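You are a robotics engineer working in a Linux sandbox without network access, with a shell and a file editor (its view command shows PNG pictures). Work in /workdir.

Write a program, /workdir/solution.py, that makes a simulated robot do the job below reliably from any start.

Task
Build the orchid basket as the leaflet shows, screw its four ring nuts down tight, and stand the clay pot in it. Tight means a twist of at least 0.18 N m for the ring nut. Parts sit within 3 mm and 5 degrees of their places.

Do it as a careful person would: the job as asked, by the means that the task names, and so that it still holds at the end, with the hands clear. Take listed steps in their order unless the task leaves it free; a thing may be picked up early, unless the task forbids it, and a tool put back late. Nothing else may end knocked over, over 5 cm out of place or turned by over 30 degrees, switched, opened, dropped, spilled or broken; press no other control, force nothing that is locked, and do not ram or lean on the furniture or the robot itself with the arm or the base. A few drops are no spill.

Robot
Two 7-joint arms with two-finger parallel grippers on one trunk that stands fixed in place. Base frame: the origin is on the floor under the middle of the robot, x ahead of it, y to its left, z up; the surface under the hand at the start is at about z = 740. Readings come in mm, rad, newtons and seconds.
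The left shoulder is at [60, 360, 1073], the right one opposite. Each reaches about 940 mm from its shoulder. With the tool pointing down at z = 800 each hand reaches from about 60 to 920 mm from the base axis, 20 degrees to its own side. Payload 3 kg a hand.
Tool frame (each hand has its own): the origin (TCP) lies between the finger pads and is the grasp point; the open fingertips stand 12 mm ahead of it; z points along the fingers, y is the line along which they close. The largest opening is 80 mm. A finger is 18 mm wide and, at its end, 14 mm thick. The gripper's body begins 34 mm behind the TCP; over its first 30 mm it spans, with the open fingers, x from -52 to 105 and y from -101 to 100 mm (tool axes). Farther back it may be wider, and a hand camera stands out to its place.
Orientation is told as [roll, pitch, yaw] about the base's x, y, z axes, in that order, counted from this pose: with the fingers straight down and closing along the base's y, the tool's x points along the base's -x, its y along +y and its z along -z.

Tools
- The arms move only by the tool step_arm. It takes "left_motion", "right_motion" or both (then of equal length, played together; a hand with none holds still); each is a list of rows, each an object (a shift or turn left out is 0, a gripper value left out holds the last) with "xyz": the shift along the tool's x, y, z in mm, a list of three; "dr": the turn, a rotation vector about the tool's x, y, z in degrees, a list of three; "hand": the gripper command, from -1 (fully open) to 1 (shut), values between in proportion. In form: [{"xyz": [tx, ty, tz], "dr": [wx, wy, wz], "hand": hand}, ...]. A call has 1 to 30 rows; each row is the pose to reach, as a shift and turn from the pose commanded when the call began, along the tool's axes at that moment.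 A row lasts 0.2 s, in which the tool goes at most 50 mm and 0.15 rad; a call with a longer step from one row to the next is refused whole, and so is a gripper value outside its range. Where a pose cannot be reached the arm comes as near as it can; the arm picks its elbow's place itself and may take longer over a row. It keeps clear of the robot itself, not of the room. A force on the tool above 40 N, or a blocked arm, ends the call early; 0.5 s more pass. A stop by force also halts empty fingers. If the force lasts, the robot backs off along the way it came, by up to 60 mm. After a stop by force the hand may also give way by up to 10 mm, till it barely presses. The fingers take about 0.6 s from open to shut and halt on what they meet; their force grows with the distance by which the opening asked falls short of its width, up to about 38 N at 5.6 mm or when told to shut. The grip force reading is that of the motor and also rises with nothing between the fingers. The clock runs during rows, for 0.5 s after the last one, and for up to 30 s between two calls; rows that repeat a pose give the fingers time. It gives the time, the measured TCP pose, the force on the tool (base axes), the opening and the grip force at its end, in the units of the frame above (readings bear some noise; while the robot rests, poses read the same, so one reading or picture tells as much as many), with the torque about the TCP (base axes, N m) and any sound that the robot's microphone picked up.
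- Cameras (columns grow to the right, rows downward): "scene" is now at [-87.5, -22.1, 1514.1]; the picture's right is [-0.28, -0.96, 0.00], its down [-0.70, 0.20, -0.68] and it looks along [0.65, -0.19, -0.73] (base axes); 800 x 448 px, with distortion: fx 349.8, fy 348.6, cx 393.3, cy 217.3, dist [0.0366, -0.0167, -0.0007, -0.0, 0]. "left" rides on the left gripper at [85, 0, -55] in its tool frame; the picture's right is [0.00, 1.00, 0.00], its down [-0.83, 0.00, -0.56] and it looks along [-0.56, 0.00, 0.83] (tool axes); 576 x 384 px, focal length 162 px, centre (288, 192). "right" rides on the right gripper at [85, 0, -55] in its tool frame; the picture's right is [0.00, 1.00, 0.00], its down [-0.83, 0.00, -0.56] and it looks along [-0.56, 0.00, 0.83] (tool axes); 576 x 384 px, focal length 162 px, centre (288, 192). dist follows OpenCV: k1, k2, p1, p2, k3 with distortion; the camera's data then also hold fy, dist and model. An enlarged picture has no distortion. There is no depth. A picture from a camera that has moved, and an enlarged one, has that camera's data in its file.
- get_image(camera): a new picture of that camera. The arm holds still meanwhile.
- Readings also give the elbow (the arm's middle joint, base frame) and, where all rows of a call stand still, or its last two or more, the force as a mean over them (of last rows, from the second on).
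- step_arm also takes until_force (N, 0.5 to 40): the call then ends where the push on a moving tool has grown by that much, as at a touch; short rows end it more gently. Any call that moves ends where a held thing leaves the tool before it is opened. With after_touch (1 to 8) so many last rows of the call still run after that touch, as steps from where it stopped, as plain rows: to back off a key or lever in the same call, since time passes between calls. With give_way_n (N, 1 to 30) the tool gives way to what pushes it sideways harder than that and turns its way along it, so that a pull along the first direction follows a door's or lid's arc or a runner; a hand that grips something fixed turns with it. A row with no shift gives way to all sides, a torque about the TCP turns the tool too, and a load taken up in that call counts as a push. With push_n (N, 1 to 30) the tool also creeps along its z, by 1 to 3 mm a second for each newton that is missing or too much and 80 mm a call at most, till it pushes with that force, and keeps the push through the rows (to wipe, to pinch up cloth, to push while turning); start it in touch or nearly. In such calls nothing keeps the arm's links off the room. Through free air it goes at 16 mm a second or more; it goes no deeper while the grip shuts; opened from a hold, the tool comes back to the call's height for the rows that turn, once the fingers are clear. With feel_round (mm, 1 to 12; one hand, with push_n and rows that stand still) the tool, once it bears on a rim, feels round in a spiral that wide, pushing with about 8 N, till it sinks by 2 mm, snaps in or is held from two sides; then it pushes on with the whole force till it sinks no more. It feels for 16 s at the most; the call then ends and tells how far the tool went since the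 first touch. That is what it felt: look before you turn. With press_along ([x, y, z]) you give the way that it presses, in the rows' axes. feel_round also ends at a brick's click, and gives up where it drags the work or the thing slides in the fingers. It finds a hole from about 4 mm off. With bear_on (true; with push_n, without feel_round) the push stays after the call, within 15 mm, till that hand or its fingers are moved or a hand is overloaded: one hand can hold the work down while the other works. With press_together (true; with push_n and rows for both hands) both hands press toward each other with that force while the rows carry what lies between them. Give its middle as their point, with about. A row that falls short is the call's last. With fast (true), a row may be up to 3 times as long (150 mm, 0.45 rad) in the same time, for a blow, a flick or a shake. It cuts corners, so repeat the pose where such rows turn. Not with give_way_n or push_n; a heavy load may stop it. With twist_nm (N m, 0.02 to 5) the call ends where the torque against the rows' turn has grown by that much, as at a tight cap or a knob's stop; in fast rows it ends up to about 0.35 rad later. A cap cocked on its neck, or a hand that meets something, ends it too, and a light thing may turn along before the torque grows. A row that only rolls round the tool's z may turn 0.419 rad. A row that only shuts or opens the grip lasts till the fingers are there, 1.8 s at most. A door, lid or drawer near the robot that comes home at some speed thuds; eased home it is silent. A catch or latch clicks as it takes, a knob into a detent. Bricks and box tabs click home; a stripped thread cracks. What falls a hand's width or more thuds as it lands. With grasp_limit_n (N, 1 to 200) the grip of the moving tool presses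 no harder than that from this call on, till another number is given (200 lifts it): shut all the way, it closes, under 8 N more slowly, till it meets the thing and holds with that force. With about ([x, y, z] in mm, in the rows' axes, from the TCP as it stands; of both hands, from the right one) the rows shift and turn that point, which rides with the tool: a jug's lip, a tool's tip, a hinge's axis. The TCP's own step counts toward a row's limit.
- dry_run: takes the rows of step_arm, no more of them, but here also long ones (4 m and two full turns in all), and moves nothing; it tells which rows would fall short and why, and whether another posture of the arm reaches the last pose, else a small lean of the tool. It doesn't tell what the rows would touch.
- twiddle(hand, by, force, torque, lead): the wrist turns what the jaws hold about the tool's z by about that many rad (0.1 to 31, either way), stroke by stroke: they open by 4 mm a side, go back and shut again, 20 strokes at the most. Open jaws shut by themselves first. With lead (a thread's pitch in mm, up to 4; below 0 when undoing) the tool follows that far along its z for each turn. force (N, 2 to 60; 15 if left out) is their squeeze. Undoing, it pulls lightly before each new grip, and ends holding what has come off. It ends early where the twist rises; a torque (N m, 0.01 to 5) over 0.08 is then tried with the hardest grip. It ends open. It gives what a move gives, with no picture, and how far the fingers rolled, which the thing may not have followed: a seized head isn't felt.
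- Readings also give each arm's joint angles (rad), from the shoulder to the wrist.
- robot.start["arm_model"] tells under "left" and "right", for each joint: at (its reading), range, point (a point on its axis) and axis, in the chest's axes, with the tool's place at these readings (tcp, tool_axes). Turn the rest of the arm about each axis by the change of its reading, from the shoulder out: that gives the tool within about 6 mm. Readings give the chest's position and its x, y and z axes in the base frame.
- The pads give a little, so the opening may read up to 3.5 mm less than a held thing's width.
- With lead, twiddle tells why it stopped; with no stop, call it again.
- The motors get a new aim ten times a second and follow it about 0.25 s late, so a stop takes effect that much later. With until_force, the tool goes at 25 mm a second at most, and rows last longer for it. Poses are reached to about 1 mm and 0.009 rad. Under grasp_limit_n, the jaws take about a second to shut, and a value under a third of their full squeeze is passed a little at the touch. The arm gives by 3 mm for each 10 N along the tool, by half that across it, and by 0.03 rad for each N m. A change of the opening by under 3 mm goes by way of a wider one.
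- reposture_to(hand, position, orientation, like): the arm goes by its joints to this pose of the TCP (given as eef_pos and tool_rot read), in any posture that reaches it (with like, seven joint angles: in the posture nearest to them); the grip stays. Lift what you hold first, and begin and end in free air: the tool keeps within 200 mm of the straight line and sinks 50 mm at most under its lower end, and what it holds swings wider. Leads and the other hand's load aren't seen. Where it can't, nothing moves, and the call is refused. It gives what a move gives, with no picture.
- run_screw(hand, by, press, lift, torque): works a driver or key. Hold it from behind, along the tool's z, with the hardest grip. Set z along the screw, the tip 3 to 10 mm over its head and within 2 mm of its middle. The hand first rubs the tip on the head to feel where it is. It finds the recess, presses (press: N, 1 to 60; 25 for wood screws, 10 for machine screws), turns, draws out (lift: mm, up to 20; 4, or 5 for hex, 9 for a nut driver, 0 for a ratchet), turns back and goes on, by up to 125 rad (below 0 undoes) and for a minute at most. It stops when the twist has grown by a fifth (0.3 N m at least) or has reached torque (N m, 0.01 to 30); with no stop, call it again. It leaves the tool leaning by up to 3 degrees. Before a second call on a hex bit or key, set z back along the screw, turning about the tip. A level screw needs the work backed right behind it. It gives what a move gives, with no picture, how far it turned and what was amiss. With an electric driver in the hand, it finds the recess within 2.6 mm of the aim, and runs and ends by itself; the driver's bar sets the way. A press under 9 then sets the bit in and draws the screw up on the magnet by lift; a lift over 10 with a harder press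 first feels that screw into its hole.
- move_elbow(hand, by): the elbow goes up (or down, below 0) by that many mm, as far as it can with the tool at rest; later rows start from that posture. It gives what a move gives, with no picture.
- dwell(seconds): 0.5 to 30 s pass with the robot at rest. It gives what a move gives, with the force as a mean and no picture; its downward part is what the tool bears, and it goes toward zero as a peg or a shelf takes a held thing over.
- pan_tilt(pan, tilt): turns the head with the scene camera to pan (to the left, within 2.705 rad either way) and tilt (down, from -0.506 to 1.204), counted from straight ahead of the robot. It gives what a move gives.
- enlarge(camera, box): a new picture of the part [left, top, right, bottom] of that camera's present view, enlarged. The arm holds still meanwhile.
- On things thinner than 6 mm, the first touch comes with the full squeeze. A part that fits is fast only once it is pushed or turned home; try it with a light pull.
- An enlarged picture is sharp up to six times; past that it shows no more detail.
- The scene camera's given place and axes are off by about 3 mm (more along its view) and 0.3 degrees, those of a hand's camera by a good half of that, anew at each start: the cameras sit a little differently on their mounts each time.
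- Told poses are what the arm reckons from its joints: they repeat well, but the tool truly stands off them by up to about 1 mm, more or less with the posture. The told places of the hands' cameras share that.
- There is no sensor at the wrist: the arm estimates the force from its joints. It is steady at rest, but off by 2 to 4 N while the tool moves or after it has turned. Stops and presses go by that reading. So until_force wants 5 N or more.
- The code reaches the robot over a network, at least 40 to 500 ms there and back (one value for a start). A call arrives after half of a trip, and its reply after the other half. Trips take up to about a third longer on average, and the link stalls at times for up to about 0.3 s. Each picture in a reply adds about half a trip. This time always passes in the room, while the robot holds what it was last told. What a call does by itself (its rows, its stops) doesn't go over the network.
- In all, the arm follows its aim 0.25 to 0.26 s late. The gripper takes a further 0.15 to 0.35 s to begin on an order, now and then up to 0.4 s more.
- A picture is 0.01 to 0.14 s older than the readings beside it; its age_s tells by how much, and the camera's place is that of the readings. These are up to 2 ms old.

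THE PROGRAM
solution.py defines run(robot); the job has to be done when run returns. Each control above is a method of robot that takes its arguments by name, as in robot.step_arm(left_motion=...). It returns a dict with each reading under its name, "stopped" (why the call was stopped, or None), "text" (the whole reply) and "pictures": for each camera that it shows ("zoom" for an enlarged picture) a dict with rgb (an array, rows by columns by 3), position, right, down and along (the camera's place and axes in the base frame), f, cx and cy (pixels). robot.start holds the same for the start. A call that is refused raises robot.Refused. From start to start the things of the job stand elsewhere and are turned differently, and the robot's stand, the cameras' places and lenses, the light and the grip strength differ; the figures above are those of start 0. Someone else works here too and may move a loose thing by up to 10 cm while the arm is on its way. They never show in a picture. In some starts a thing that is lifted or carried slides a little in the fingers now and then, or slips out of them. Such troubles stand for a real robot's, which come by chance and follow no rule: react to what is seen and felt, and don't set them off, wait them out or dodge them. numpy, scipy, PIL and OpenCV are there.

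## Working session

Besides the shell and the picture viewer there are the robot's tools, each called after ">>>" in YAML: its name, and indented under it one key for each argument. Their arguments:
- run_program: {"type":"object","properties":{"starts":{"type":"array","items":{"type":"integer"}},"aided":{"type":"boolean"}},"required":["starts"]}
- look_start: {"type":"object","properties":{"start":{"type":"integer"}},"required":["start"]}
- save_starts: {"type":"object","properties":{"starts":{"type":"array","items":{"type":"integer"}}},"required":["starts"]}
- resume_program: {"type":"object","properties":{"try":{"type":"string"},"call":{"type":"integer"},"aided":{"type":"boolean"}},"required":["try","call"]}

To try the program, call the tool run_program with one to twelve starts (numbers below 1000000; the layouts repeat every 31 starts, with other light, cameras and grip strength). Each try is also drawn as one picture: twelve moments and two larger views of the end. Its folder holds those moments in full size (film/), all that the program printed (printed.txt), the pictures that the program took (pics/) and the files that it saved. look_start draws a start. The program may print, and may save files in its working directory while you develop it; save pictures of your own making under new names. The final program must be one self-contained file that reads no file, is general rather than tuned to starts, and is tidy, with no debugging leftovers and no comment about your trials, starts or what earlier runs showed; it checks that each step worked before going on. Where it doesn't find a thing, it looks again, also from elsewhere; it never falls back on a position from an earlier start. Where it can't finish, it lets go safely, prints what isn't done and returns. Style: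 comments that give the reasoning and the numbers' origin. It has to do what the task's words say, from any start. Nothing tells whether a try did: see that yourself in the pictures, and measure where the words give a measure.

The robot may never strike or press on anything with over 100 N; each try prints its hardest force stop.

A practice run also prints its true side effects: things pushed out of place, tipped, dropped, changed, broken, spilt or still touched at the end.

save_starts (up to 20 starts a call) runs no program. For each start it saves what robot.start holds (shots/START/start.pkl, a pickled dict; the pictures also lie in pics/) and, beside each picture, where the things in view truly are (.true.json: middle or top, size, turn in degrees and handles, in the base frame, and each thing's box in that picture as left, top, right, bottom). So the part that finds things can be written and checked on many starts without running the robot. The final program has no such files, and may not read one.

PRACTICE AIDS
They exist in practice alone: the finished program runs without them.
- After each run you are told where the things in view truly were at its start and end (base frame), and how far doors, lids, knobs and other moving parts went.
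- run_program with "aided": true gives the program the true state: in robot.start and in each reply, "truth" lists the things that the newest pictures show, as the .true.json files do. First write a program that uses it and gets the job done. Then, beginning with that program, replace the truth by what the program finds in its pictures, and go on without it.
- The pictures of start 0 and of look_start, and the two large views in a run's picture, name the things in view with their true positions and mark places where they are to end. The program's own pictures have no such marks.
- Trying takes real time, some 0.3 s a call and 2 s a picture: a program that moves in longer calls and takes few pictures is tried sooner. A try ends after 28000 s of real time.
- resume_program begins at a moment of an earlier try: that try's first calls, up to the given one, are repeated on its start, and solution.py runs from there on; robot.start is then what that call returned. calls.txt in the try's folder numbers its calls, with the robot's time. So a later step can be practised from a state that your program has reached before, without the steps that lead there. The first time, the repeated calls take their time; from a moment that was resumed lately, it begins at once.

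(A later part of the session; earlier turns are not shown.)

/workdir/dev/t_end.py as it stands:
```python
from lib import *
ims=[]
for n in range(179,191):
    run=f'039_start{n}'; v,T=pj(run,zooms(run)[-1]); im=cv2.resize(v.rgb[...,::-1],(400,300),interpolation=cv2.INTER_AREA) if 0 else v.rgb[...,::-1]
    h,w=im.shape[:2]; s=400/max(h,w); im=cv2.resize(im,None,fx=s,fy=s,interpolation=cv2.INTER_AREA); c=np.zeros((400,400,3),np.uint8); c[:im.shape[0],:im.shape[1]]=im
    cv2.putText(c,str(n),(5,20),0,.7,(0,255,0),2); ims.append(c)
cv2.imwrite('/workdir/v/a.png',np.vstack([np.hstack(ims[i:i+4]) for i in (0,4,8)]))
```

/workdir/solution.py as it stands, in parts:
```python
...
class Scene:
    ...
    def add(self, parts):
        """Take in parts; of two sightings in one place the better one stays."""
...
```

>>> run_program:
  starts: [203,204,205,206,207,208,209,210,211,212,213,214]
  aided: false

```text
start 203: the program ran to its end; ended at 1532 s after 746 calls; force stops 0; side effects: none; picture: runs/041_start203/film.png
truly, at the start (base frame, mm): basket floor middle [676.0, -135.0, 792.0], turned 106.0 degrees; dark slat middle [428.0, 111.0, 748.0], turned -15.0 degrees; dark slat middle [578.0, 150.0, 748.0], turned 112.0 degrees; pale slat middle [555.0, -331.0, 748.0], turned -90.0 degrees; pale slat middle [946.0, -371.0, 748.0], turned -21.0 degrees; dark slat middle [685.0, 110.0, 748.0], turned -93.0 degrees; dark slat middle [725.0, 115.0, 748.0], turned -90.0 degrees; pale slat middle [672.0, -331.0, 748.0], turned -89.0 degrees; pale slat middle [723.0, -356.0, 748.0], turned -98.0 degrees; dark slat middle [488.0, -45.0, 748.0], turned 120.0 degrees; dark slat middle [789.0, 61.0, 748.0], turned -114.0 degrees; clay pot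 middle [465.0, -286.0, 785.0], turned 71.0 degrees; ring nut middle [520.0, -154.0, 761.0], turned 159.0 degrees; ring nut middle [796.0, -303.0, 761.0], turned -27.0 degrees; ring nut middle [671.0, 2.0, 761.0], turned 170.0 degrees; ring nut middle [623.0, -344.0, 761.0], turned -114.0 degrees
truly, at the end (base frame, mm): basket floor middle [412.0, -7.0, 792.0], turned 62.0 degrees; dark slat middle [380.0, -65.0, 764.0], turned -28.0 degrees; dark slat middle [443.0, 51.0, 764.0], turned -28.0 degrees; pale slat middle [354.0, 24.0, 812.0], turned -118.0 degrees; pale slat middle [470.0, -38.0, 812.0], turned 62.0 degrees; dark slat middle [380.0, -65.0, 796.0], turned 152.0 degrees; dark slat middle [443.0, 51.0, 796.0], turned 152.0 degrees; pale slat middle [354.0, 24.0, 780.0], turned 62.0 degrees; pale slat middle [469.0, -38.0, 780.0], turned -118.0 degrees; dark slat middle [381.0, -65.0, 828.0], turned -28.0 degrees; dark slat middle [442.0, 50.0, 828.0], turned -28.0 degrees; clay pot middle [411.0, -8.0, 809.0], turned -153.0 degrees; ring nut middle [385.0, 82.0, 857.0], turned -58.0 degrees; ring nut middle [501.0, 19.0, 857.0], turned 114.0 degrees; ring nut middle [439.0, -97.0, 857.0], turned 89.0 degrees; ring nut middle [322.0, -34.0, 857.0], turned -82.0 degrees
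The basket is built.

start 204: the program ran to its end; ended at 1157 s after 722 calls; force stops 0; side effects: none; picture: runs/041_start204/film.png
truly, at the start (base frame, mm): basket floor middle [710.0, -72.0, 792.0], turned -97.0 degrees; dark slat middle [391.0, 38.0, 748.0], turned 48.0 degrees; dark slat middle [526.0, 79.0, 748.0], turned -62.0 degrees; pale slat middle [505.0, -145.0, 748.0], turned 50.0 degrees; pale slat middle [543.0, -313.0, 748.0], turned 112.0 degrees; dark slat middle [677.0, 148.0, 748.0], turned -91.0 degrees; dark slat middle [728.0, 146.0, 748.0], turned -88.0 degrees; pale slat middle [611.0, -314.0, 748.0], turned -92.0 degrees; pale slat middle [714.0, -261.0, 748.0], turned -87.0 degrees; dark slat middle [769.0, 122.0, 748.0], turned -92.0 degrees; dark slat middle [883.0, 184.0, 748.0], turned 48.0 degrees; clay pot middle [835.0, -412.0, 785.0], turned -117.0 degrees; ring nut middle [666.0, -216.0, 761.0], turned 103.0 degrees; ring nut middle [830.0, 48.0, 761.0], turned 150.0 degrees; ring nut middle [567.0, -440.0, 761.0], turned -29.0 degrees; ring nut middle [771.0, -196.0, 761.0], turned 126.0 degrees
truly, at the end (base frame, mm): basket floor middle [541.0, 38.0, 792.0], turned -124.0 degrees; dark slat middle [504.0, -17.0, 764.0], turned -35.0 degrees; dark slat middle [579.0, 92.0, 796.0], turned -35.0 degrees; pale slat middle [596.0, 1.0, 780.0], turned 55.0 degrees; pale slat middle [487.0, 75.0, 780.0], turned 55.0 degrees; dark slat middle [579.0, 92.0, 764.0], turned -35.0 degrees; dark slat middle [504.0, -16.0, 796.0], turned -35.0 degrees; pale slat middle [487.0, 75.0, 812.0], turned -124.0 degrees; pale slat middle [596.0, 1.0, 812.0], turned -125.0 degrees; dark slat middle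 [579.0, 92.0, 828.0], turned -35.0 degrees; dark slat middle [505.0, -16.0, 828.0], turned -34.0 degrees; clay pot middle [542.0, 37.0, 809.0], turned 30.0 degrees; ring nut middle [558.0, -54.0, 857.0], turned 108.0 degrees; ring nut middle [524.0, 130.0, 857.0], turned 138.0 degrees; ring nut middle [450.0, 21.0, 857.0], turned 122.0 degrees; ring nut middle [633.0, 55.0, 857.0], turned -65.0 degrees
The basket is built.

start 205: the program ran to its end; ended at 1264 s after 725 calls; force stops 0; side effects: none; picture: runs/041_start205/film.png
truly, at the start (base frame, mm): basket floor middle [629.0, -146.0, 792.0], turned 6.0 degrees; dark slat middle [473.0, 162.0, 748.0], turned -57.0 degrees; dark slat middle [617.0, 120.0, 748.0], turned -96.0 degrees; pale slat middle [566.0, -450.0, 748.0], turned 163.0 degrees; pale slat middle [496.0, -321.0, 748.0], turned 48.0 degrees; dark slat middle [681.0, 88.0, 748.0], turned -91.0 degrees; dark slat middle [739.0, 105.0, 748.0], turned -89.0 degrees; pale slat middle [770.0, -95.0, 748.0], turned 106.0 degrees; pale slat middle [690.0, -372.0, 748.0], turned -84.0 degrees; dark slat middle [780.0, 144.0, 748.0], turned -91.0 degrees; dark slat middle [828.0, 109.0, 748.0], turned -97.0 degrees; clay pot middle [870.0, -410.0, 785.0], turned -139.0 degrees; ring nut middle [574.0, -30.0, 761.0], turned -24.0 degrees; ring nut middle [780.0, -275.0, 761.0], turned -3.0 degrees; ring nut middle [455.0, -111.0, 761.0], turned 148.0 degrees; ring nut middle [835.0, -6.0, 761.0], turned -62.0 degrees
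truly, at the end (base frame, mm): basket floor middle [363.0, -18.0, 792.0], turned -39.0 degrees; dark slat middle [413.0, -59.0, 764.0], turned -129.0 degrees; dark slat middle [312.0, 25.0, 764.0], turned -129.0 degrees; pale slat middle [405.0, 33.0, 812.0], turned 141.0 degrees; pale slat middle [321.0, -68.0, 780.0], turned -39.0 degrees; dark slat middle [414.0, -59.0, 796.0], turned -129.0 degrees; dark slat middle [312.0, 24.0, 796.0], turned -129.0 degrees; pale slat middle [405.0, 33.0, 780.0], turned 141.0 degrees; pale slat middle [321.0, -68.0, 812.0], turned -39.0 degrees; dark slat middle [413.0, -59.0, 828.0], turned -129.0 degrees; dark slat middle [312.0, 24.0, 828.0], turned -129.0 degrees; clay pot middle [362.0, -19.0, 809.0], turned -89.0 degrees; ring nut middle [372.0, -111.0, 857.0], turned -93.0 degrees; ring nut middle [456.0, -8.0, 857.0], turned 102.0 degrees; ring nut middle [270.0, -27.0, 857.0], turned 100.0 degrees; ring nut middle [353.0, 75.0, 857.0], turned 116.0 degrees
The basket is built.

start 206: the program ran to its end; ended at 1595 s after 806 calls; force stops 0; side effects: none; picture: runs/041_start206/film.png
truly, at the start (base frame, mm): basket floor middle [704.0, -76.0, 792.0], turned -96.0 degrees; dark slat middle [482.0, -25.0, 748.0], turned 138.0 degrees; dark slat middle [474.0, 103.0, 748.0], turned 14.0 degrees; pale slat middle [537.0, -237.0, 748.0], turned 93.0 degrees; pale slat middle [635.0, -320.0, 748.0], turned -94.0 degrees; dark slat middle [674.0, 210.0, 748.0], turned -81.0 degrees; dark slat middle [758.0, 132.0, 748.0], turned -66.0 degrees; pale slat middle [675.0, -335.0, 748.0], turned -90.0 degrees; pale slat middle [733.0, -281.0, 748.0], turned 104.0 degrees; dark slat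 middle [608.0, 167.0, 748.0], turned -87.0 degrees; dark slat middle [839.0, 145.0, 748.0], turned -84.0 degrees; clay pot middle [850.0, -417.0, 785.0], turned -26.0 degrees; ring nut middle [582.0, -330.0, 761.0], turned 93.0 degrees; ring nut middle [826.0, -11.0, 761.0], turned -5.0 degrees; ring nut middle [591.0, -198.0, 761.0], turned 136.0 degrees; ring nut middle [793.0, -312.0, 761.0], turned -109.0 degrees
truly, at the end (base frame, mm): basket floor middle [479.0, 11.0, 792.0], turned -114.0 degrees; dark slat middle [505.0, 71.0, 796.0], turned 157.0 degrees; dark slat middle [506.0, 72.0, 764.0], turned 156.0 degrees; pale slat middle [539.0, -15.0, 780.0], turned 66.0 degrees; pale slat middle [419.0, 37.0, 780.0], turned -113.0 degrees; dark slat middle [453.0, -49.0, 796.0], turned -24.0 degrees; dark slat middle [505.0, 71.0, 828.0], turned -23.0 degrees; pale slat middle [419.0, 37.0, 812.0], turned -113.0 degrees; pale slat middle [540.0, -15.0, 812.0], turned -114.0 degrees; dark slat middle [453.0, -49.0, 764.0], turned -23.0 degrees; dark slat middle [453.0, -49.0, 828.0], turned -24.0 degrees; clay pot middle [479.0, 11.0, 809.0], turned 130.0 degrees; ring nut middle [514.0, -76.0, 857.0], turned -62.0 degrees; ring nut middle [566.0, 45.0, 857.0], turned 139.0 degrees; ring nut middle [445.0, 98.0, 857.0], turned -34.0 degrees; ring nut middle [393.0, -23.0, 857.0], turned 130.0 degrees
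Trying again: the nut part slipped out of the fingers
The basket is built.

start 207: the program ran to its end; ended at 1249 s after 770 calls; force stops 0; side effects: none; picture: runs/041_start207/film.png
truly, at the start (base frame, mm): basket floor middle [649.0, -126.0, 792.0], turned -92.0 degrees; dark slat middle [422.0, 160.0, 748.0], turned -128.0 degrees; dark slat middle [558.0, 152.0, 748.0], turned 115.0 degrees; pale slat middle [454.0, -410.0, 748.0], turned -165.0 degrees; pale slat middle [442.0, -115.0, 748.0], turned 86.0 degrees; dark slat middle [633.0, 112.0, 748.0], turned -87.0 degrees; dark slat middle [685.0, 143.0, 748.0], turned -90.0 degrees; pale slat middle [644.0, -349.0, 748.0], turned -77.0 degrees; pale slat middle [769.0, -122.0, 748.0], turned 83.0 degrees; dark slat middle [726.0, 123.0, 748.0], turned -95.0 degrees; dark slat middle [792.0, 129.0, 748.0], turned -94.0 degrees; clay pot middle [765.0, -335.0, 785.0], turned 90.0 degrees; ring nut middle [522.0, -252.0, 761.0], turned 53.0 degrees; ring nut middle [428.0, -272.0, 761.0], turned 61.0 degrees; ring nut middle [535.0, 12.0, 761.0], turned -175.0 degrees; ring nut middle [562.0, -308.0, 761.0], turned -137.0 degrees
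truly, at the end (base frame, mm): basket floor middle [519.0, -11.0, 792.0], turned -128.0 degrees; dark slat middle [479.0, -63.0, 796.0], turned 142.0 degrees; dark slat middle [478.0, -63.0, 764.0], turned 142.0 degrees; pale slat middle [571.0, -52.0, 812.0], turned 52.0 degrees; pale slat middle [468.0, 29.0, 780.0], turned 52.0 degrees; dark slat middle [560.0, 40.0, 764.0], turned -38.0 degrees; dark slat middle [560.0, 41.0, 796.0], turned -38.0 degrees; pale slat middle [468.0, 30.0, 812.0], turned 52.0 degrees; pale slat middle [571.0, -52.0, 780.0], turned 52.0 degrees; dark slat middle [560.0, 40.0, 828.0], turned -38.0 degrees; dark slat middle [479.0, -63.0, 828.0], turned -38.0 degrees; clay pot middle [519.0, -12.0, 809.0], turned 51.0 degrees; ring nut middle [530.0, -104.0, 857.0], turned 92.0 degrees; ring nut middle [612.0, 0.0, 857.0], turned 110.0 degrees; ring nut middle [508.0, 81.0, 857.0], turned -75.0 degrees; ring nut middle [427.0, -22.0, 857.0], turned -77.0 degrees
The basket is built.

start 208: the program ran to its end; ended at 1390 s after 758 calls; force stops 0; side effects: none; picture: runs/041_start208/film.png
truly, at the start (base frame, mm): basket floor middle [741.0, -101.0, 792.0], turned -103.0 degrees; dark slat middle [470.0, -37.0, 748.0], turned -168.0 degrees; dark slat middle [532.0, 89.0, 748.0], turned 123.0 degrees; pale slat middle [465.0, -327.0, 748.0], turned -146.0 degrees; pale slat middle [621.0, -308.0, 748.0], turned -95.0 degrees; dark slat middle [661.0, 108.0, 748.0], turned -86.0 degrees; dark slat middle [714.0, 155.0, 748.0], turned -88.0 degrees; pale slat middle [760.0, -295.0, 748.0], turned -89.0 degrees; pale slat middle [704.0, -359.0, 748.0], turned -105.0 degrees; dark slat middle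 [768.0, 99.0, 748.0], turned -85.0 degrees; dark slat middle [812.0, 105.0, 748.0], turned -90.0 degrees; clay pot middle [867.0, -423.0, 785.0], turned 158.0 degrees; ring nut middle [456.0, -180.0, 761.0], turned -78.0 degrees; ring nut middle [503.0, -231.0, 761.0], turned 102.0 degrees; ring nut middle [557.0, -433.0, 761.0], turned 98.0 degrees; ring nut middle [616.0, -139.0, 761.0], turned -72.0 degrees
truly, at the end (base frame, mm): basket floor middle [467.0, 10.0, 792.0], turned -141.0 degrees; dark slat middle [415.0, -30.0, 764.0], turned -51.0 degrees; dark slat middle [518.0, 51.0, 796.0], turned -51.0 degrees; pale slat middle [426.0, 62.0, 812.0], turned -141.0 degrees; pale slat middle [508.0, -41.0, 780.0], turned -142.0 degrees; dark slat middle [518.0, 51.0, 764.0], turned -51.0 degrees; dark slat middle [415.0, -30.0, 796.0], turned -51.0 degrees; pale slat middle [426.0, 62.0, 780.0], turned -142.0 degrees; pale slat middle [508.0, -41.0, 812.0], turned -141.0 degrees; dark slat middle [518.0, 51.0, 828.0], turned -51.0 degrees; dark slat middle [415.0, -31.0, 828.0], turned -51.0 degrees; clay pot middle [467.0, 11.0, 809.0], turned -71.0 degrees; ring nut middle [457.0, -82.0, 857.0], turned -84.0 degrees; ring nut middle [374.0, 21.0, 857.0], turned -71.0 degrees; ring nut middle [477.0, 103.0, 857.0], turned -56.0 degrees; ring nut middle [560.0, 0.0, 857.0], turned -67.0 degrees
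The basket is built.

start 209: the program ran to its end; ended at 1353 s after 777 calls; force stops 0; side effects: none; picture: runs/041_start209/film.png
truly, at the start (base frame, mm): basket floor middle [684.0, -133.0, 792.0], turned -89.0 degrees; dark slat middle [578.0, 149.0, 748.0], turned -100.0 degrees; dark slat middle [443.0, -87.0, 748.0], turned -38.0 degrees; pale slat middle [561.0, -361.0, 748.0], turned -88.0 degrees; pale slat middle [621.0, -325.0, 748.0], turned -97.0 degrees; dark slat middle [686.0, 81.0, 748.0], turned -89.0 degrees; dark slat middle [734.0, 133.0, 748.0], turned -86.0 degrees; pale slat middle [667.0, -348.0, 748.0], turned -93.0 degrees; pale slat middle [845.0, -451.0, 748.0], turned -5.0 degrees; dark slat middle [791.0, 94.0, 748.0], turned -84.0 degrees; dark slat middle [925.0, 218.0, 748.0], turned 106.0 degrees; clay pot middle [759.0, -305.0, 785.0], turned 98.0 degrees; ring nut middle [807.0, -26.0, 761.0], turned 98.0 degrees; ring nut middle [505.0, 96.0, 761.0], turned 104.0 degrees; ring nut middle [512.0, -260.0, 761.0], turned -172.0 degrees; ring nut middle [483.0, -208.0, 761.0], turned 113.0 degrees
truly, at the end (base frame, mm): basket floor middle [508.0, -20.0, 792.0], turned -121.0 degrees; dark slat middle [542.0, 37.0, 764.0], turned -31.0 degrees; dark slat middle [474.0, -77.0, 764.0], turned -31.0 degrees; pale slat middle [451.0, 13.0, 780.0], turned -121.0 degrees; pale slat middle [564.0, -54.0, 780.0], turned 59.0 degrees; dark slat middle [541.0, 36.0, 796.0], turned -31.0 degrees; dark slat middle [474.0, -77.0, 796.0], turned 149.0 degrees; pale slat middle [451.0, 13.0, 812.0], turned -121.0 degrees; pale slat middle [564.0, -54.0, 812.0], turned 59.0 degrees; dark slat middle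 [542.0, 36.0, 828.0], turned -31.0 degrees; dark slat middle [475.0, -77.0, 828.0], turned -30.0 degrees; clay pot middle [508.0, -20.0, 809.0], turned -114.0 degrees; ring nut middle [598.0, 3.0, 857.0], turned -65.0 degrees; ring nut middle [484.0, 70.0, 857.0], turned 123.0 degrees; ring nut middle [531.0, -111.0, 857.0], turned -85.0 degrees; ring nut middle [417.0, -44.0, 857.0], turned 103.0 degrees
The basket is built.

start 210: the program ran to its end; ended at 1241 s after 741 calls; force stops 0; side effects: none; picture: runs/041_start210/film.png
truly, at the start (base frame, mm): basket floor middle [750.0, -110.0, 792.0], turned -90.0 degrees; dark slat middle [548.0, 69.0, 748.0], turned -167.0 degrees; dark slat middle [676.0, 154.0, 748.0], turned -82.0 degrees; pale slat middle [550.0, -203.0, 748.0], turned 8.0 degrees; pale slat middle [635.0, -366.0, 748.0], turned -83.0 degrees; dark slat middle [519.0, -62.0, 748.0], turned -67.0 degrees; dark slat middle [784.0, 122.0, 748.0], turned -86.0 degrees; pale slat middle [715.0, -372.0, 748.0], turned -70.0 degrees; pale slat middle [867.0, -176.0, 748.0], turned -81.0 degrees; dark slat middle [830.0, 126.0, 748.0], turned -85.0 degrees; dark slat middle [884.0, 112.0, 748.0], turned -96.0 degrees; clay pot middle [930.0, -427.0, 785.0], turned 121.0 degrees; ring nut middle [732.0, 62.0, 761.0], turned 139.0 degrees; ring nut middle [603.0, -1.0, 761.0], turned -123.0 degrees; ring nut middle [769.0, -222.0, 761.0], turned 34.0 degrees; ring nut middle [629.0, -79.0, 761.0], turned 27.0 degrees
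truly, at the end (base frame, mm): basket floor middle [459.0, 139.0, 792.0], turned -126.0 degrees; dark slat middle [498.0, 193.0, 796.0], turned 144.0 degrees; dark slat middle [420.0, 86.0, 764.0], turned -36.0 degrees; pale slat middle [513.0, 101.0, 780.0], turned -126.0 degrees; pale slat middle [406.0, 178.0, 780.0], turned 54.0 degrees; dark slat middle [499.0, 193.0, 764.0], turned 144.0 degrees; dark slat middle [421.0, 86.0, 796.0], turned -36.0 degrees; pale slat middle [513.0, 101.0, 812.0], turned 54.0 degrees; pale slat middle [406.0, 178.0, 812.0], turned 54.0 degrees; dark slat middle [499.0, 193.0, 828.0], turned -36.0 degrees; dark slat middle [421.0, 86.0, 828.0], turned -36.0 degrees; clay pot middle [460.0, 139.0, 809.0], turned -95.0 degrees; ring nut middle [552.0, 154.0, 857.0], turned 144.0 degrees; ring nut middle [474.0, 47.0, 857.0], turned -74.0 degrees; ring nut middle [445.0, 232.0, 857.0], turned 129.0 degrees; ring nut middle [367.0, 125.0, 857.0], turned 115.0 degrees
The basket is built.

start 211: the program ran to its end; ended at 1345 s after 797 calls; force stops 0; side effects: none; picture: runs/041_start211/film.png
truly, at the start (base frame, mm): basket floor middle [692.0, -140.0, 792.0], turned 91.0 degrees; dark slat middle [552.0, 260.0, 748.0], turned 32.0 degrees; dark slat middle [596.0, 111.0, 748.0], turned -83.0 degrees; pale slat middle [406.0, -281.0, 748.0], turned 112.0 degrees; pale slat middle [576.0, -287.0, 748.0], turned -98.0 degrees; dark slat middle [684.0, 156.0, 748.0], turned 110.0 degrees; dark slat middle [471.0, -11.0, 748.0], turned 71.0 degrees; pale slat middle [677.0, -375.0, 748.0], turned -87.0 degrees; pale slat middle [730.0, -325.0, 748.0], turned -96.0 degrees; dark slat middle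 [764.0, 75.0, 748.0], turned -97.0 degrees; dark slat middle [869.0, 213.0, 748.0], turned 163.0 degrees; clay pot middle [815.0, -335.0, 785.0], turned 90.0 degrees; ring nut middle [807.0, -162.0, 761.0], turned 77.0 degrees; ring nut middle [815.0, -61.0, 761.0], turned 78.0 degrees; ring nut middle [606.0, -24.0, 761.0], turned 10.0 degrees; ring nut middle [510.0, -248.0, 761.0], turned 64.0 degrees
truly, at the end (base frame, mm): basket floor middle [424.0, -6.0, 792.0], turned 49.0 degrees; dark slat middle [467.0, 43.0, 796.0], turned 139.0 degrees; dark slat middle [467.0, 43.0, 764.0], turned -41.0 degrees; pale slat middle [474.0, -50.0, 780.0], turned 49.0 degrees; pale slat middle [375.0, 37.0, 780.0], turned -131.0 degrees; dark slat middle [381.0, -56.0, 796.0], turned -41.0 degrees; dark slat middle [381.0, -56.0, 764.0], turned -41.0 degrees; pale slat middle [473.0, -50.0, 812.0], turned 49.0 degrees; pale slat middle [375.0, 37.0, 812.0], turned -131.0 degrees; dark slat middle [381.0, -56.0, 828.0], turned 139.0 degrees; dark slat middle [467.0, 43.0, 828.0], turned -41.0 degrees; clay pot middle [424.0, -6.0, 809.0], turned 50.0 degrees; ring nut middle [418.0, 87.0, 857.0], turned 122.0 degrees; ring nut middle [517.0, 0.0, 857.0], turned 110.0 degrees; ring nut middle [430.0, -100.0, 857.0], turned -93.0 degrees; ring nut middle [331.0, -13.0, 857.0], turned 97.0 degrees
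Trying again: the hand met something on its way down to the pale part
The basket is built.

start 212: the program ran to its end; ended at 1329 s after 778 calls; force stops 0; side effects: none; picture: runs/041_start212/film.png
truly, at the start (base frame, mm): basket floor middle [623.0, -164.0, 792.0], turned -100.0 degrees; dark slat middle [525.0, 65.0, 748.0], turned -90.0 degrees; dark slat middle [713.0, 38.0, 748.0], turned 89.0 degrees; pale slat middle [407.0, -411.0, 748.0], turned -143.0 degrees; pale slat middle [549.0, -361.0, 748.0], turned -60.0 degrees; dark slat middle [427.0, -247.0, 748.0], turned -80.0 degrees; dark slat middle [619.0, 78.0, 748.0], turned -105.0 degrees; pale slat middle [626.0, -380.0, 748.0], turned -89.0 degrees; pale slat middle [689.0, -406.0, 748.0], turned -96.0 degrees; dark slat middle [768.0, 99.0, 748.0], turned -103.0 degrees; dark slat middle [560.0, 24.0, 748.0], turned -88.0 degrees; clay pot middle [836.0, -442.0, 785.0], turned -73.0 degrees; ring nut middle [394.0, -66.0, 761.0], turned 72.0 degrees; ring nut middle [464.0, 65.0, 761.0], turned -30.0 degrees; ring nut middle [483.0, -17.0, 761.0], turned 123.0 degrees; ring nut middle [772.0, -39.0, 761.0], turned -115.0 degrees
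truly, at the end (base frame, mm): basket floor middle [541.0, -102.0, 792.0], turned -137.0 degrees; dark slat middle [493.0, -147.0, 796.0], turned 133.0 degrees; dark slat middle [492.0, -147.0, 764.0], turned 133.0 degrees; pale slat middle [586.0, -150.0, 812.0], turned 43.0 degrees; pale slat middle [496.0, -54.0, 780.0], turned -137.0 degrees; dark slat middle [493.0, -147.0, 828.0], turned 133.0 degrees; dark slat middle [589.0, -57.0, 764.0], turned -47.0 degrees; pale slat middle [586.0, -150.0, 780.0], turned 43.0 degrees; pale slat middle [496.0, -54.0, 812.0], turned 43.0 degrees; dark slat middle [589.0, -57.0, 828.0], turned -47.0 degrees; dark slat middle [589.0, -57.0, 796.0], turned -47.0 degrees; clay pot middle [541.0, -102.0, 809.0], turned -122.0 degrees; ring nut middle [448.0, -98.0, 857.0], turned 113.0 degrees; ring nut middle [545.0, -9.0, 857.0], turned 111.0 degrees; ring nut middle [634.0, -106.0, 857.0], turned -62.0 degrees; ring nut middle [537.0, -195.0, 857.0], turned -80.0 degrees
The basket is built.

start 213: the program ran to its end; ended at 1251 s after 770 calls; force stops 0; side effects: none; picture: runs/041_start213/film.png
truly, at the start (base frame, mm): basket floor middle [702.0, -129.0, 792.0], turned -173.0 degrees; dark slat middle [588.0, 75.0, 748.0], turned -89.0 degrees; dark slat middle [639.0, 107.0, 748.0], turned -98.0 degrees; pale slat middle [524.0, -422.0, 748.0], turned -50.0 degrees; pale slat middle [627.0, -366.0, 748.0], turned -98.0 degrees; dark slat middle [716.0, 78.0, 748.0], turned -70.0 degrees; dark slat middle [462.0, -6.0, 748.0], turned -133.0 degrees; pale slat middle [683.0, -339.0, 748.0], turned -93.0 degrees; pale slat middle [725.0, -335.0, 748.0], turned -90.0 degrees;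 dark slat middle [787.0, 93.0, 748.0], turned -87.0 degrees; dark slat middle [835.0, 140.0, 748.0], turned -92.0 degrees; clay pot middle [806.0, -359.0, 785.0], turned 83.0 degrees; ring nut middle [562.0, -182.0, 761.0], turned 142.0 degrees; ring nut middle [547.0, -300.0, 761.0], turned 40.0 degrees; ring nut middle [630.0, 231.0, 761.0], turned 80.0 degrees; ring nut middle [503.0, -146.0, 761.0], turned 114.0 degrees
truly, at the end (base frame, mm): basket floor middle [433.0, 26.0, 792.0], turned 168.0 degrees; dark slat middle [498.0, 12.0, 764.0], turned -102.0 degrees; dark slat middle [497.0, 12.0, 796.0], turned -102.0 degrees; pale slat middle [447.0, 90.0, 780.0], turned -12.0 degrees; pale slat middle [419.0, -38.0, 780.0], turned 168.0 degrees; dark slat middle [369.0, 40.0, 796.0], turned -102.0 degrees; dark slat middle [369.0, 40.0, 764.0], turned -102.0 degrees; pale slat middle [419.0, -38.0, 812.0], turned -12.0 degrees; pale slat middle [447.0, 90.0, 812.0], turned -12.0 degrees; dark slat middle [498.0, 12.0, 828.0], turned -102.0 degrees; dark slat middle [369.0, 40.0, 828.0], turned -102.0 degrees; clay pot middle [434.0, 25.0, 809.0], turned 160.0 degrees; ring nut middle [355.0, -25.0, 857.0], turned -50.0 degrees; ring nut middle [383.0, 104.0, 857.0], turned 148.0 degrees; ring nut middle [512.0, 76.0, 857.0], turned 147.0 degrees; ring nut middle [484.0, -53.0, 857.0], turned 119.0 degrees
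The basket is built.

start 214: the program ran to its end; ended at 1603 s after 732 calls; force stops 0; side effects: none; picture: runs/041_start214/film.png
truly, at the start (base frame, mm): basket floor middle [763.0, -159.0, 792.0], turned -88.0 degrees; dark slat middle [501.0, -85.0, 748.0], turned -167.0 degrees; dark slat middle [654.0, 22.0, 748.0], turned -74.0 degrees; pale slat middle [445.0, -292.0, 748.0], turned 3.0 degrees; pale slat middle [678.0, -442.0, 748.0], turned -98.0 degrees; dark slat middle [717.0, 130.0, 748.0], turned -87.0 degrees; dark slat middle [780.0, 27.0, 748.0], turned -92.0 degrees; pale slat middle [729.0, -352.0, 748.0], turned -86.0 degrees; pale slat middle [806.0, -349.0, 748.0], turned -81.0 degrees; dark slat middle [825.0, 65.0, 748.0], turned -90.0 degrees; dark slat middle [866.0, 11.0, 748.0], turned 91.0 degrees; clay pot middle [915.0, -446.0, 785.0], turned -127.0 degrees; ring nut middle [637.0, 171.0, 761.0], turned 3.0 degrees; ring nut middle [597.0, -424.0, 761.0], turned -142.0 degrees; ring nut middle [604.0, -161.0, 761.0], turned 0.0 degrees; ring nut middle [496.0, 16.0, 761.0], turned 80.0 degrees
truly, at the end (base frame, mm): basket floor middle [442.0, 119.0, 792.0], turned -115.0 degrees; dark slat middle [470.0, 179.0, 764.0], turned 155.0 degrees; dark slat middle [414.0, 60.0, 764.0], turned -25.0 degrees; pale slat middle [382.0, 147.0, 812.0], turned -115.0 degrees; pale slat middle [501.0, 92.0, 812.0], turned 65.0 degrees; dark slat middle [469.0, 179.0, 796.0], turned -25.0 degrees; dark slat middle [414.0, 60.0, 796.0], turned -25.0 degrees; pale slat middle [502.0, 92.0, 780.0], turned 65.0 degrees; pale slat middle [382.0, 147.0, 780.0], turned 65.0 degrees; dark slat middle [469.0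, 179.0, 828.0], turned -25.0 degrees; dark slat middle [414.0, 60.0, 828.0], turned 155.0 degrees; clay pot middle [441.0, 119.0, 809.0], turned -151.0 degrees; ring nut middle [530.0, 151.0, 857.0], turned 147.0 degrees; ring nut middle [410.0, 207.0, 857.0], turned -42.0 degrees; ring nut middle [354.0, 87.0, 857.0], turned 127.0 degrees; ring nut middle [474.0, 31.0, 857.0], turned 120.0 degrees
The basket is built.
```

View /workdir/runs/041_start205/film.png

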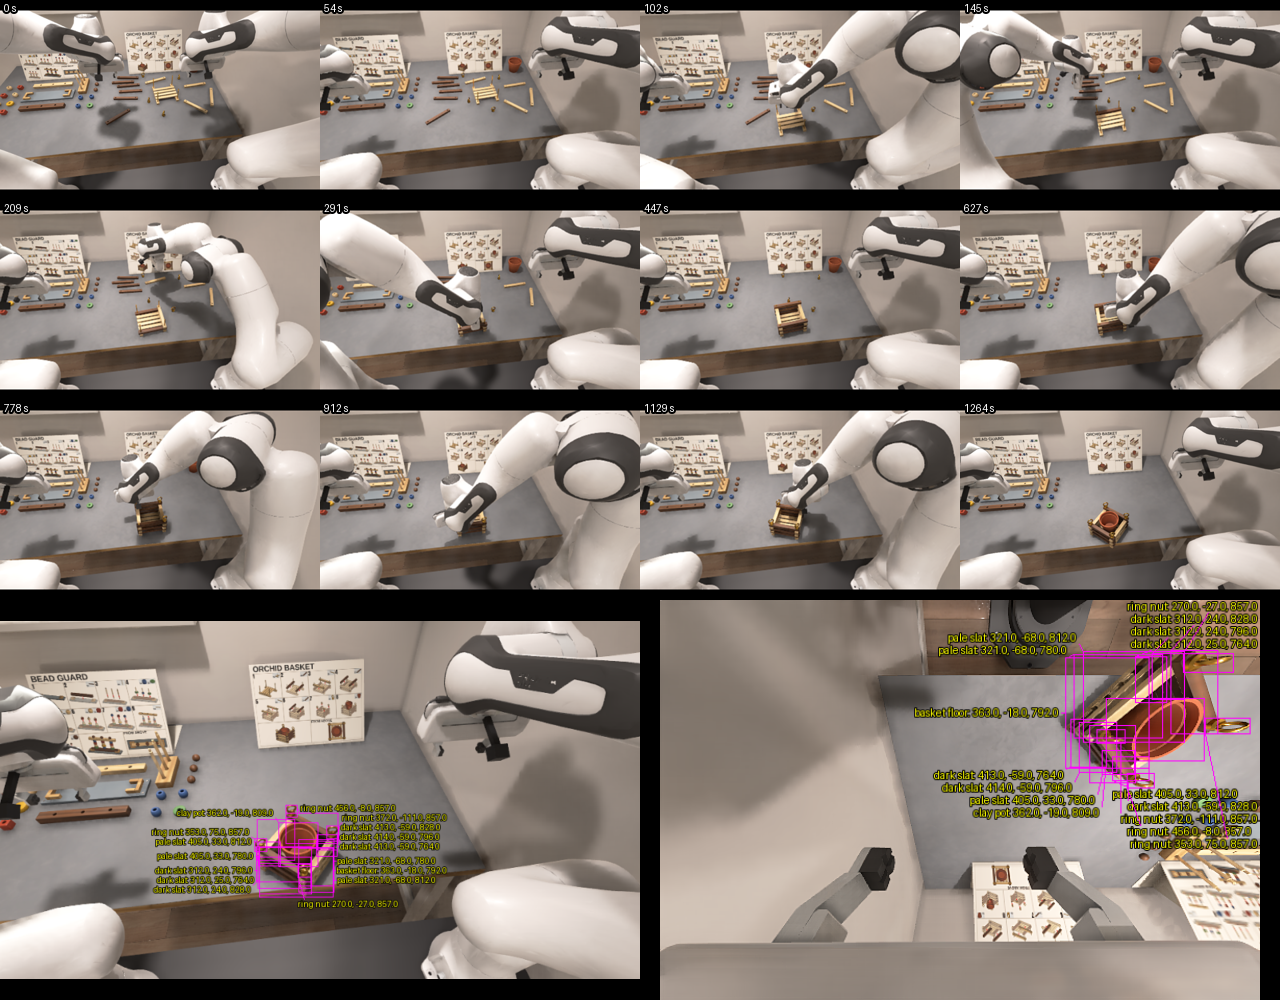

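```bash
cd /workdir/dev; export OMP_NUM_THREADS=1 OPENBLAS_NUM_THREADS=1; md5sum ../solution.py final_041.py; cat > t_chk.py <<'E'
import numpy as np,math
# true end positions as reported: basket (x,y,yaw); slats (kind,x,y,z,yaw); pot; nuts
D={203:((412,-7,62),"d380,-65,764,-28 d443,51,764,-28 p354,24,812,-118 p470,-38,812,62 d380,-65,796,152 d443,51,796,152 p354,24,780,62 p469,-38,780,-118 d381,-65,828,-28 d442,50,828,-28",(411,-8),[(385,82),(501,19),(439,-97),(322,-34)]),
204:((541,38,-124),"d504,-17,764,-35 d579,92,796,-35 p596,1,780,55 p487,75,780,55 d579,92,764,-35 d504,-16,796,-35 p487,75,812,-124 p596,1,812,-125 d579,92,828,-35 d505,-16,828,-34",(542,37),[(558,-54),(524,130),(450,21),(633,55)]),
205:((363,-18,-39),"d413,-59,764,-129 d312,25,764,-129 p405,33,812,141 p321,-68,780,-39 d414,-59,796,-129 d312,24,796,-129 p405,33,780,141 p321,-68,812,-39 d413,-59,828,-129 d312,24,828,-129",(362,-19),[(372,-111),(456,-8),(270,-27),(353,75)]),
206:((479,11,-114),"d505,71,796,157 d506,72,764,156 p539,-15,780,66 p419,37,780,-113 d453,-49,796,-24 d505,71,828,-23 p419,37,812,-113 p540,-15,812,-114 d453,-49,764,-23 d453,-49,828,-24",(479,11),[(514,-76),(566,45),(445,98),(393,-23)]),
207:((519,-11,-128),"d479,-63,796,142 d478,-63,764,142 p571,-52,812,52 p468,29,780,52 d560,40,764,-38 d560,41,796,-38 p468,30,812,52 p571,-52,780,52 d560,40,828,-38 d479,-63,828,-38",(519,-12),[(530,-104),(612,0),(508,81),(427,-22)]),
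208:((467,10,-141),"d415,-30,764,-51 d518,51,796,-51 p426,62,812,-141 p508,-41,780,-142 d518,51,764,-51 d415,-30,796,-51 p426,62,780,-142 p508,-41,812,-141 d518,51,828,-51 d415,-31,828,-51",(467,11),[(457,-82),(374,21),(477,103),(560,0)]),
209:((508,-20,-121),"d542,37,764,-31 d474,-77,764,-31 p451,13,780,-121 p564,-54,780,59 d541,36,796,-31 d474,-77,796,149 p451,13,812,-121 p564,-54,812,59 d542,36,828,-31 d475,-77,828,-30",(508,-20),[(598,3),(484,70),(531,-111),(417,-44)]),
210:((459,139,-126),"d498,193,796,144 d420,86,764,-36 p513,101,780,-126 p406,178,780,54 d499,193,764,144 d421,86,796,-36 p513,101,812,54 p406,178,812,54 d499,193,828,-36 d421,86,828,-36",(460,139),[(552,154),(474,47),(445,232),(367,125)]),
211:((424,-6,49),"d467,43,796,139 d467,43,764,-41 p474,-50,780,49 p375,37,780,-131 d381,-56,796,-41 d381,-56,764,-41 p473,-50,812,49 p375,37,812,-131 d381,-56,828,139 d467,43,828,-41",(424,-6),[(418,87),(517,0),(430,-100),(331,-13)]),
212:((541,-102,-137),"d493,-147,796,133 d492,-147,764,133 p586,-150,812,43 p496,-54,780,-137 d493,-147,828,133 d589,-57,764,-47 p586,-150,780,43 p496,-54,812,43 d589,-57,828,-47 d589,-57,796,-47",(541,-102),[(448,-98),(545,-9),(634,-106),(537,-195)]),
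213:((433,26,168),"d498,12,764,-102 d497,12,796,-102 p447,90,780,-12 p419,-38,780,168 d369,40,796,-102 d369,40,764,-102 p419,-38,812,-12 p447,90,812,-12 d498,12,828,-102 d369,40,828,-102",(434,25),[(355,-25),(383,104),(512,76),(484,-53)]),
214:((442,119,-115),"d470,179,764,155 d414,60,764,-25 p382,147,812,-115 p501,92,812,65 d469,179,796,-25 d414,60,796,-25 p502,92,780,65 p382,147,780,65 d469,179,828,-25 d414,60,828,155",(441,119),[(530,151),(410,207),(354,87),(474,31)])}
for n,(b,sl,pot,nuts) in D.items():
    a=math.radians(b[2]); R=np.array([[math.cos(a),-math.sin(a)],[math.sin(a),math.cos(a)]]); loc=lambda p:(np.array(p[:2])-b[:2])@R
    seen=set(); e=[]; ea=[]
    for s in sl.split():
        v=[int(x) for x in s[1:].split(',')]; layer=(v[2]-764)//16; assert s[0]=='dp'[layer%2]; l=loc(v); ax=layer%2
        w=np.zeros(2); w[ax]=66*np.sign(l[ax]); e.append(np.hypot(*(l-w))); ea.append(abs((v[3]-b[2]-90*(1-ax)+90)%180-90)); seen.add((layer,w[ax]))
    print(n,'places',len(seen),'slat max %.1f mm %d deg'%(max(e),max(ea)),'nut max %.1f'%max(np.hypot(*(abs(loc(p))-66)) for p in nuts),'pot %.1f'%np.hypot(*loc(pot)))
E
python t_chk.py; sed 's/range(179,191)/range(203,215)/; s/039_/041_/; s/(400,400,3)/(270,400,3)/' t_end.py > t_end2.py; python t_end2.py
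```

```text
e98101bef7c6bc8eb8e984bc5cb25fcf  ../solution.py
e98101bef7c6bc8eb8e984bc5cb25fcf  final_041.py
203 places 10 slat max 1.6 mm 0 deg nut max 1.3 pot 1.4
204 places 10 slat max 1.3 mm 1 deg nut max 1.0 pot 1.4
205 places 10 slat max 1.5 mm 0 deg nut max 0.8 pot 1.4
206 places 10 slat max 1.1 mm 1 deg nut max 1.6 pot 0.0
207 places 10 slat max 1.2 mm 0 deg nut max 0.7 pot 1.0
208 places 10 slat max 1.7 mm 1 deg nut max 1.3 pot 1.0
209 places 10 slat max 1.1 mm 1 deg nut max 1.5 pot 0.0
210 places 10 slat max 1.3 mm 0 deg nut max 1.0 pot 1.0
211 places 10 slat max 1.1 mm 0 deg nut max 1.0 pot 0.0
212 places 10 slat max 0.7 mm 0 deg nut max 0.8 pot 0.0
213 places 10 slat max 0.6 mm 0 deg nut max 1.1 pot 1.4
214 places 10 slat max 1.2 mm 0 deg nut max 0.3 pot 1.0
```

View /workdir/v/a.png

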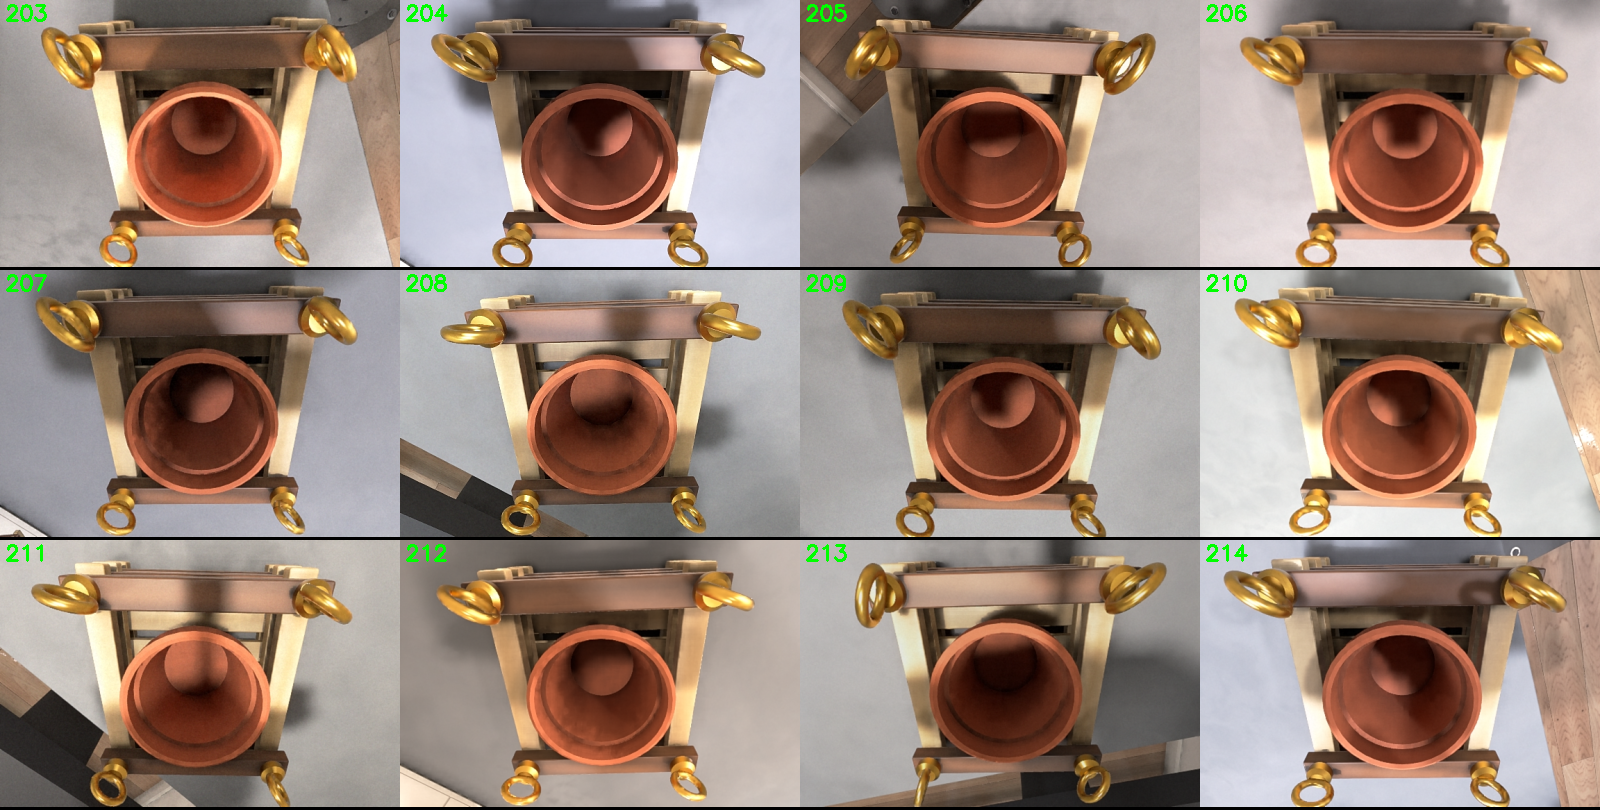

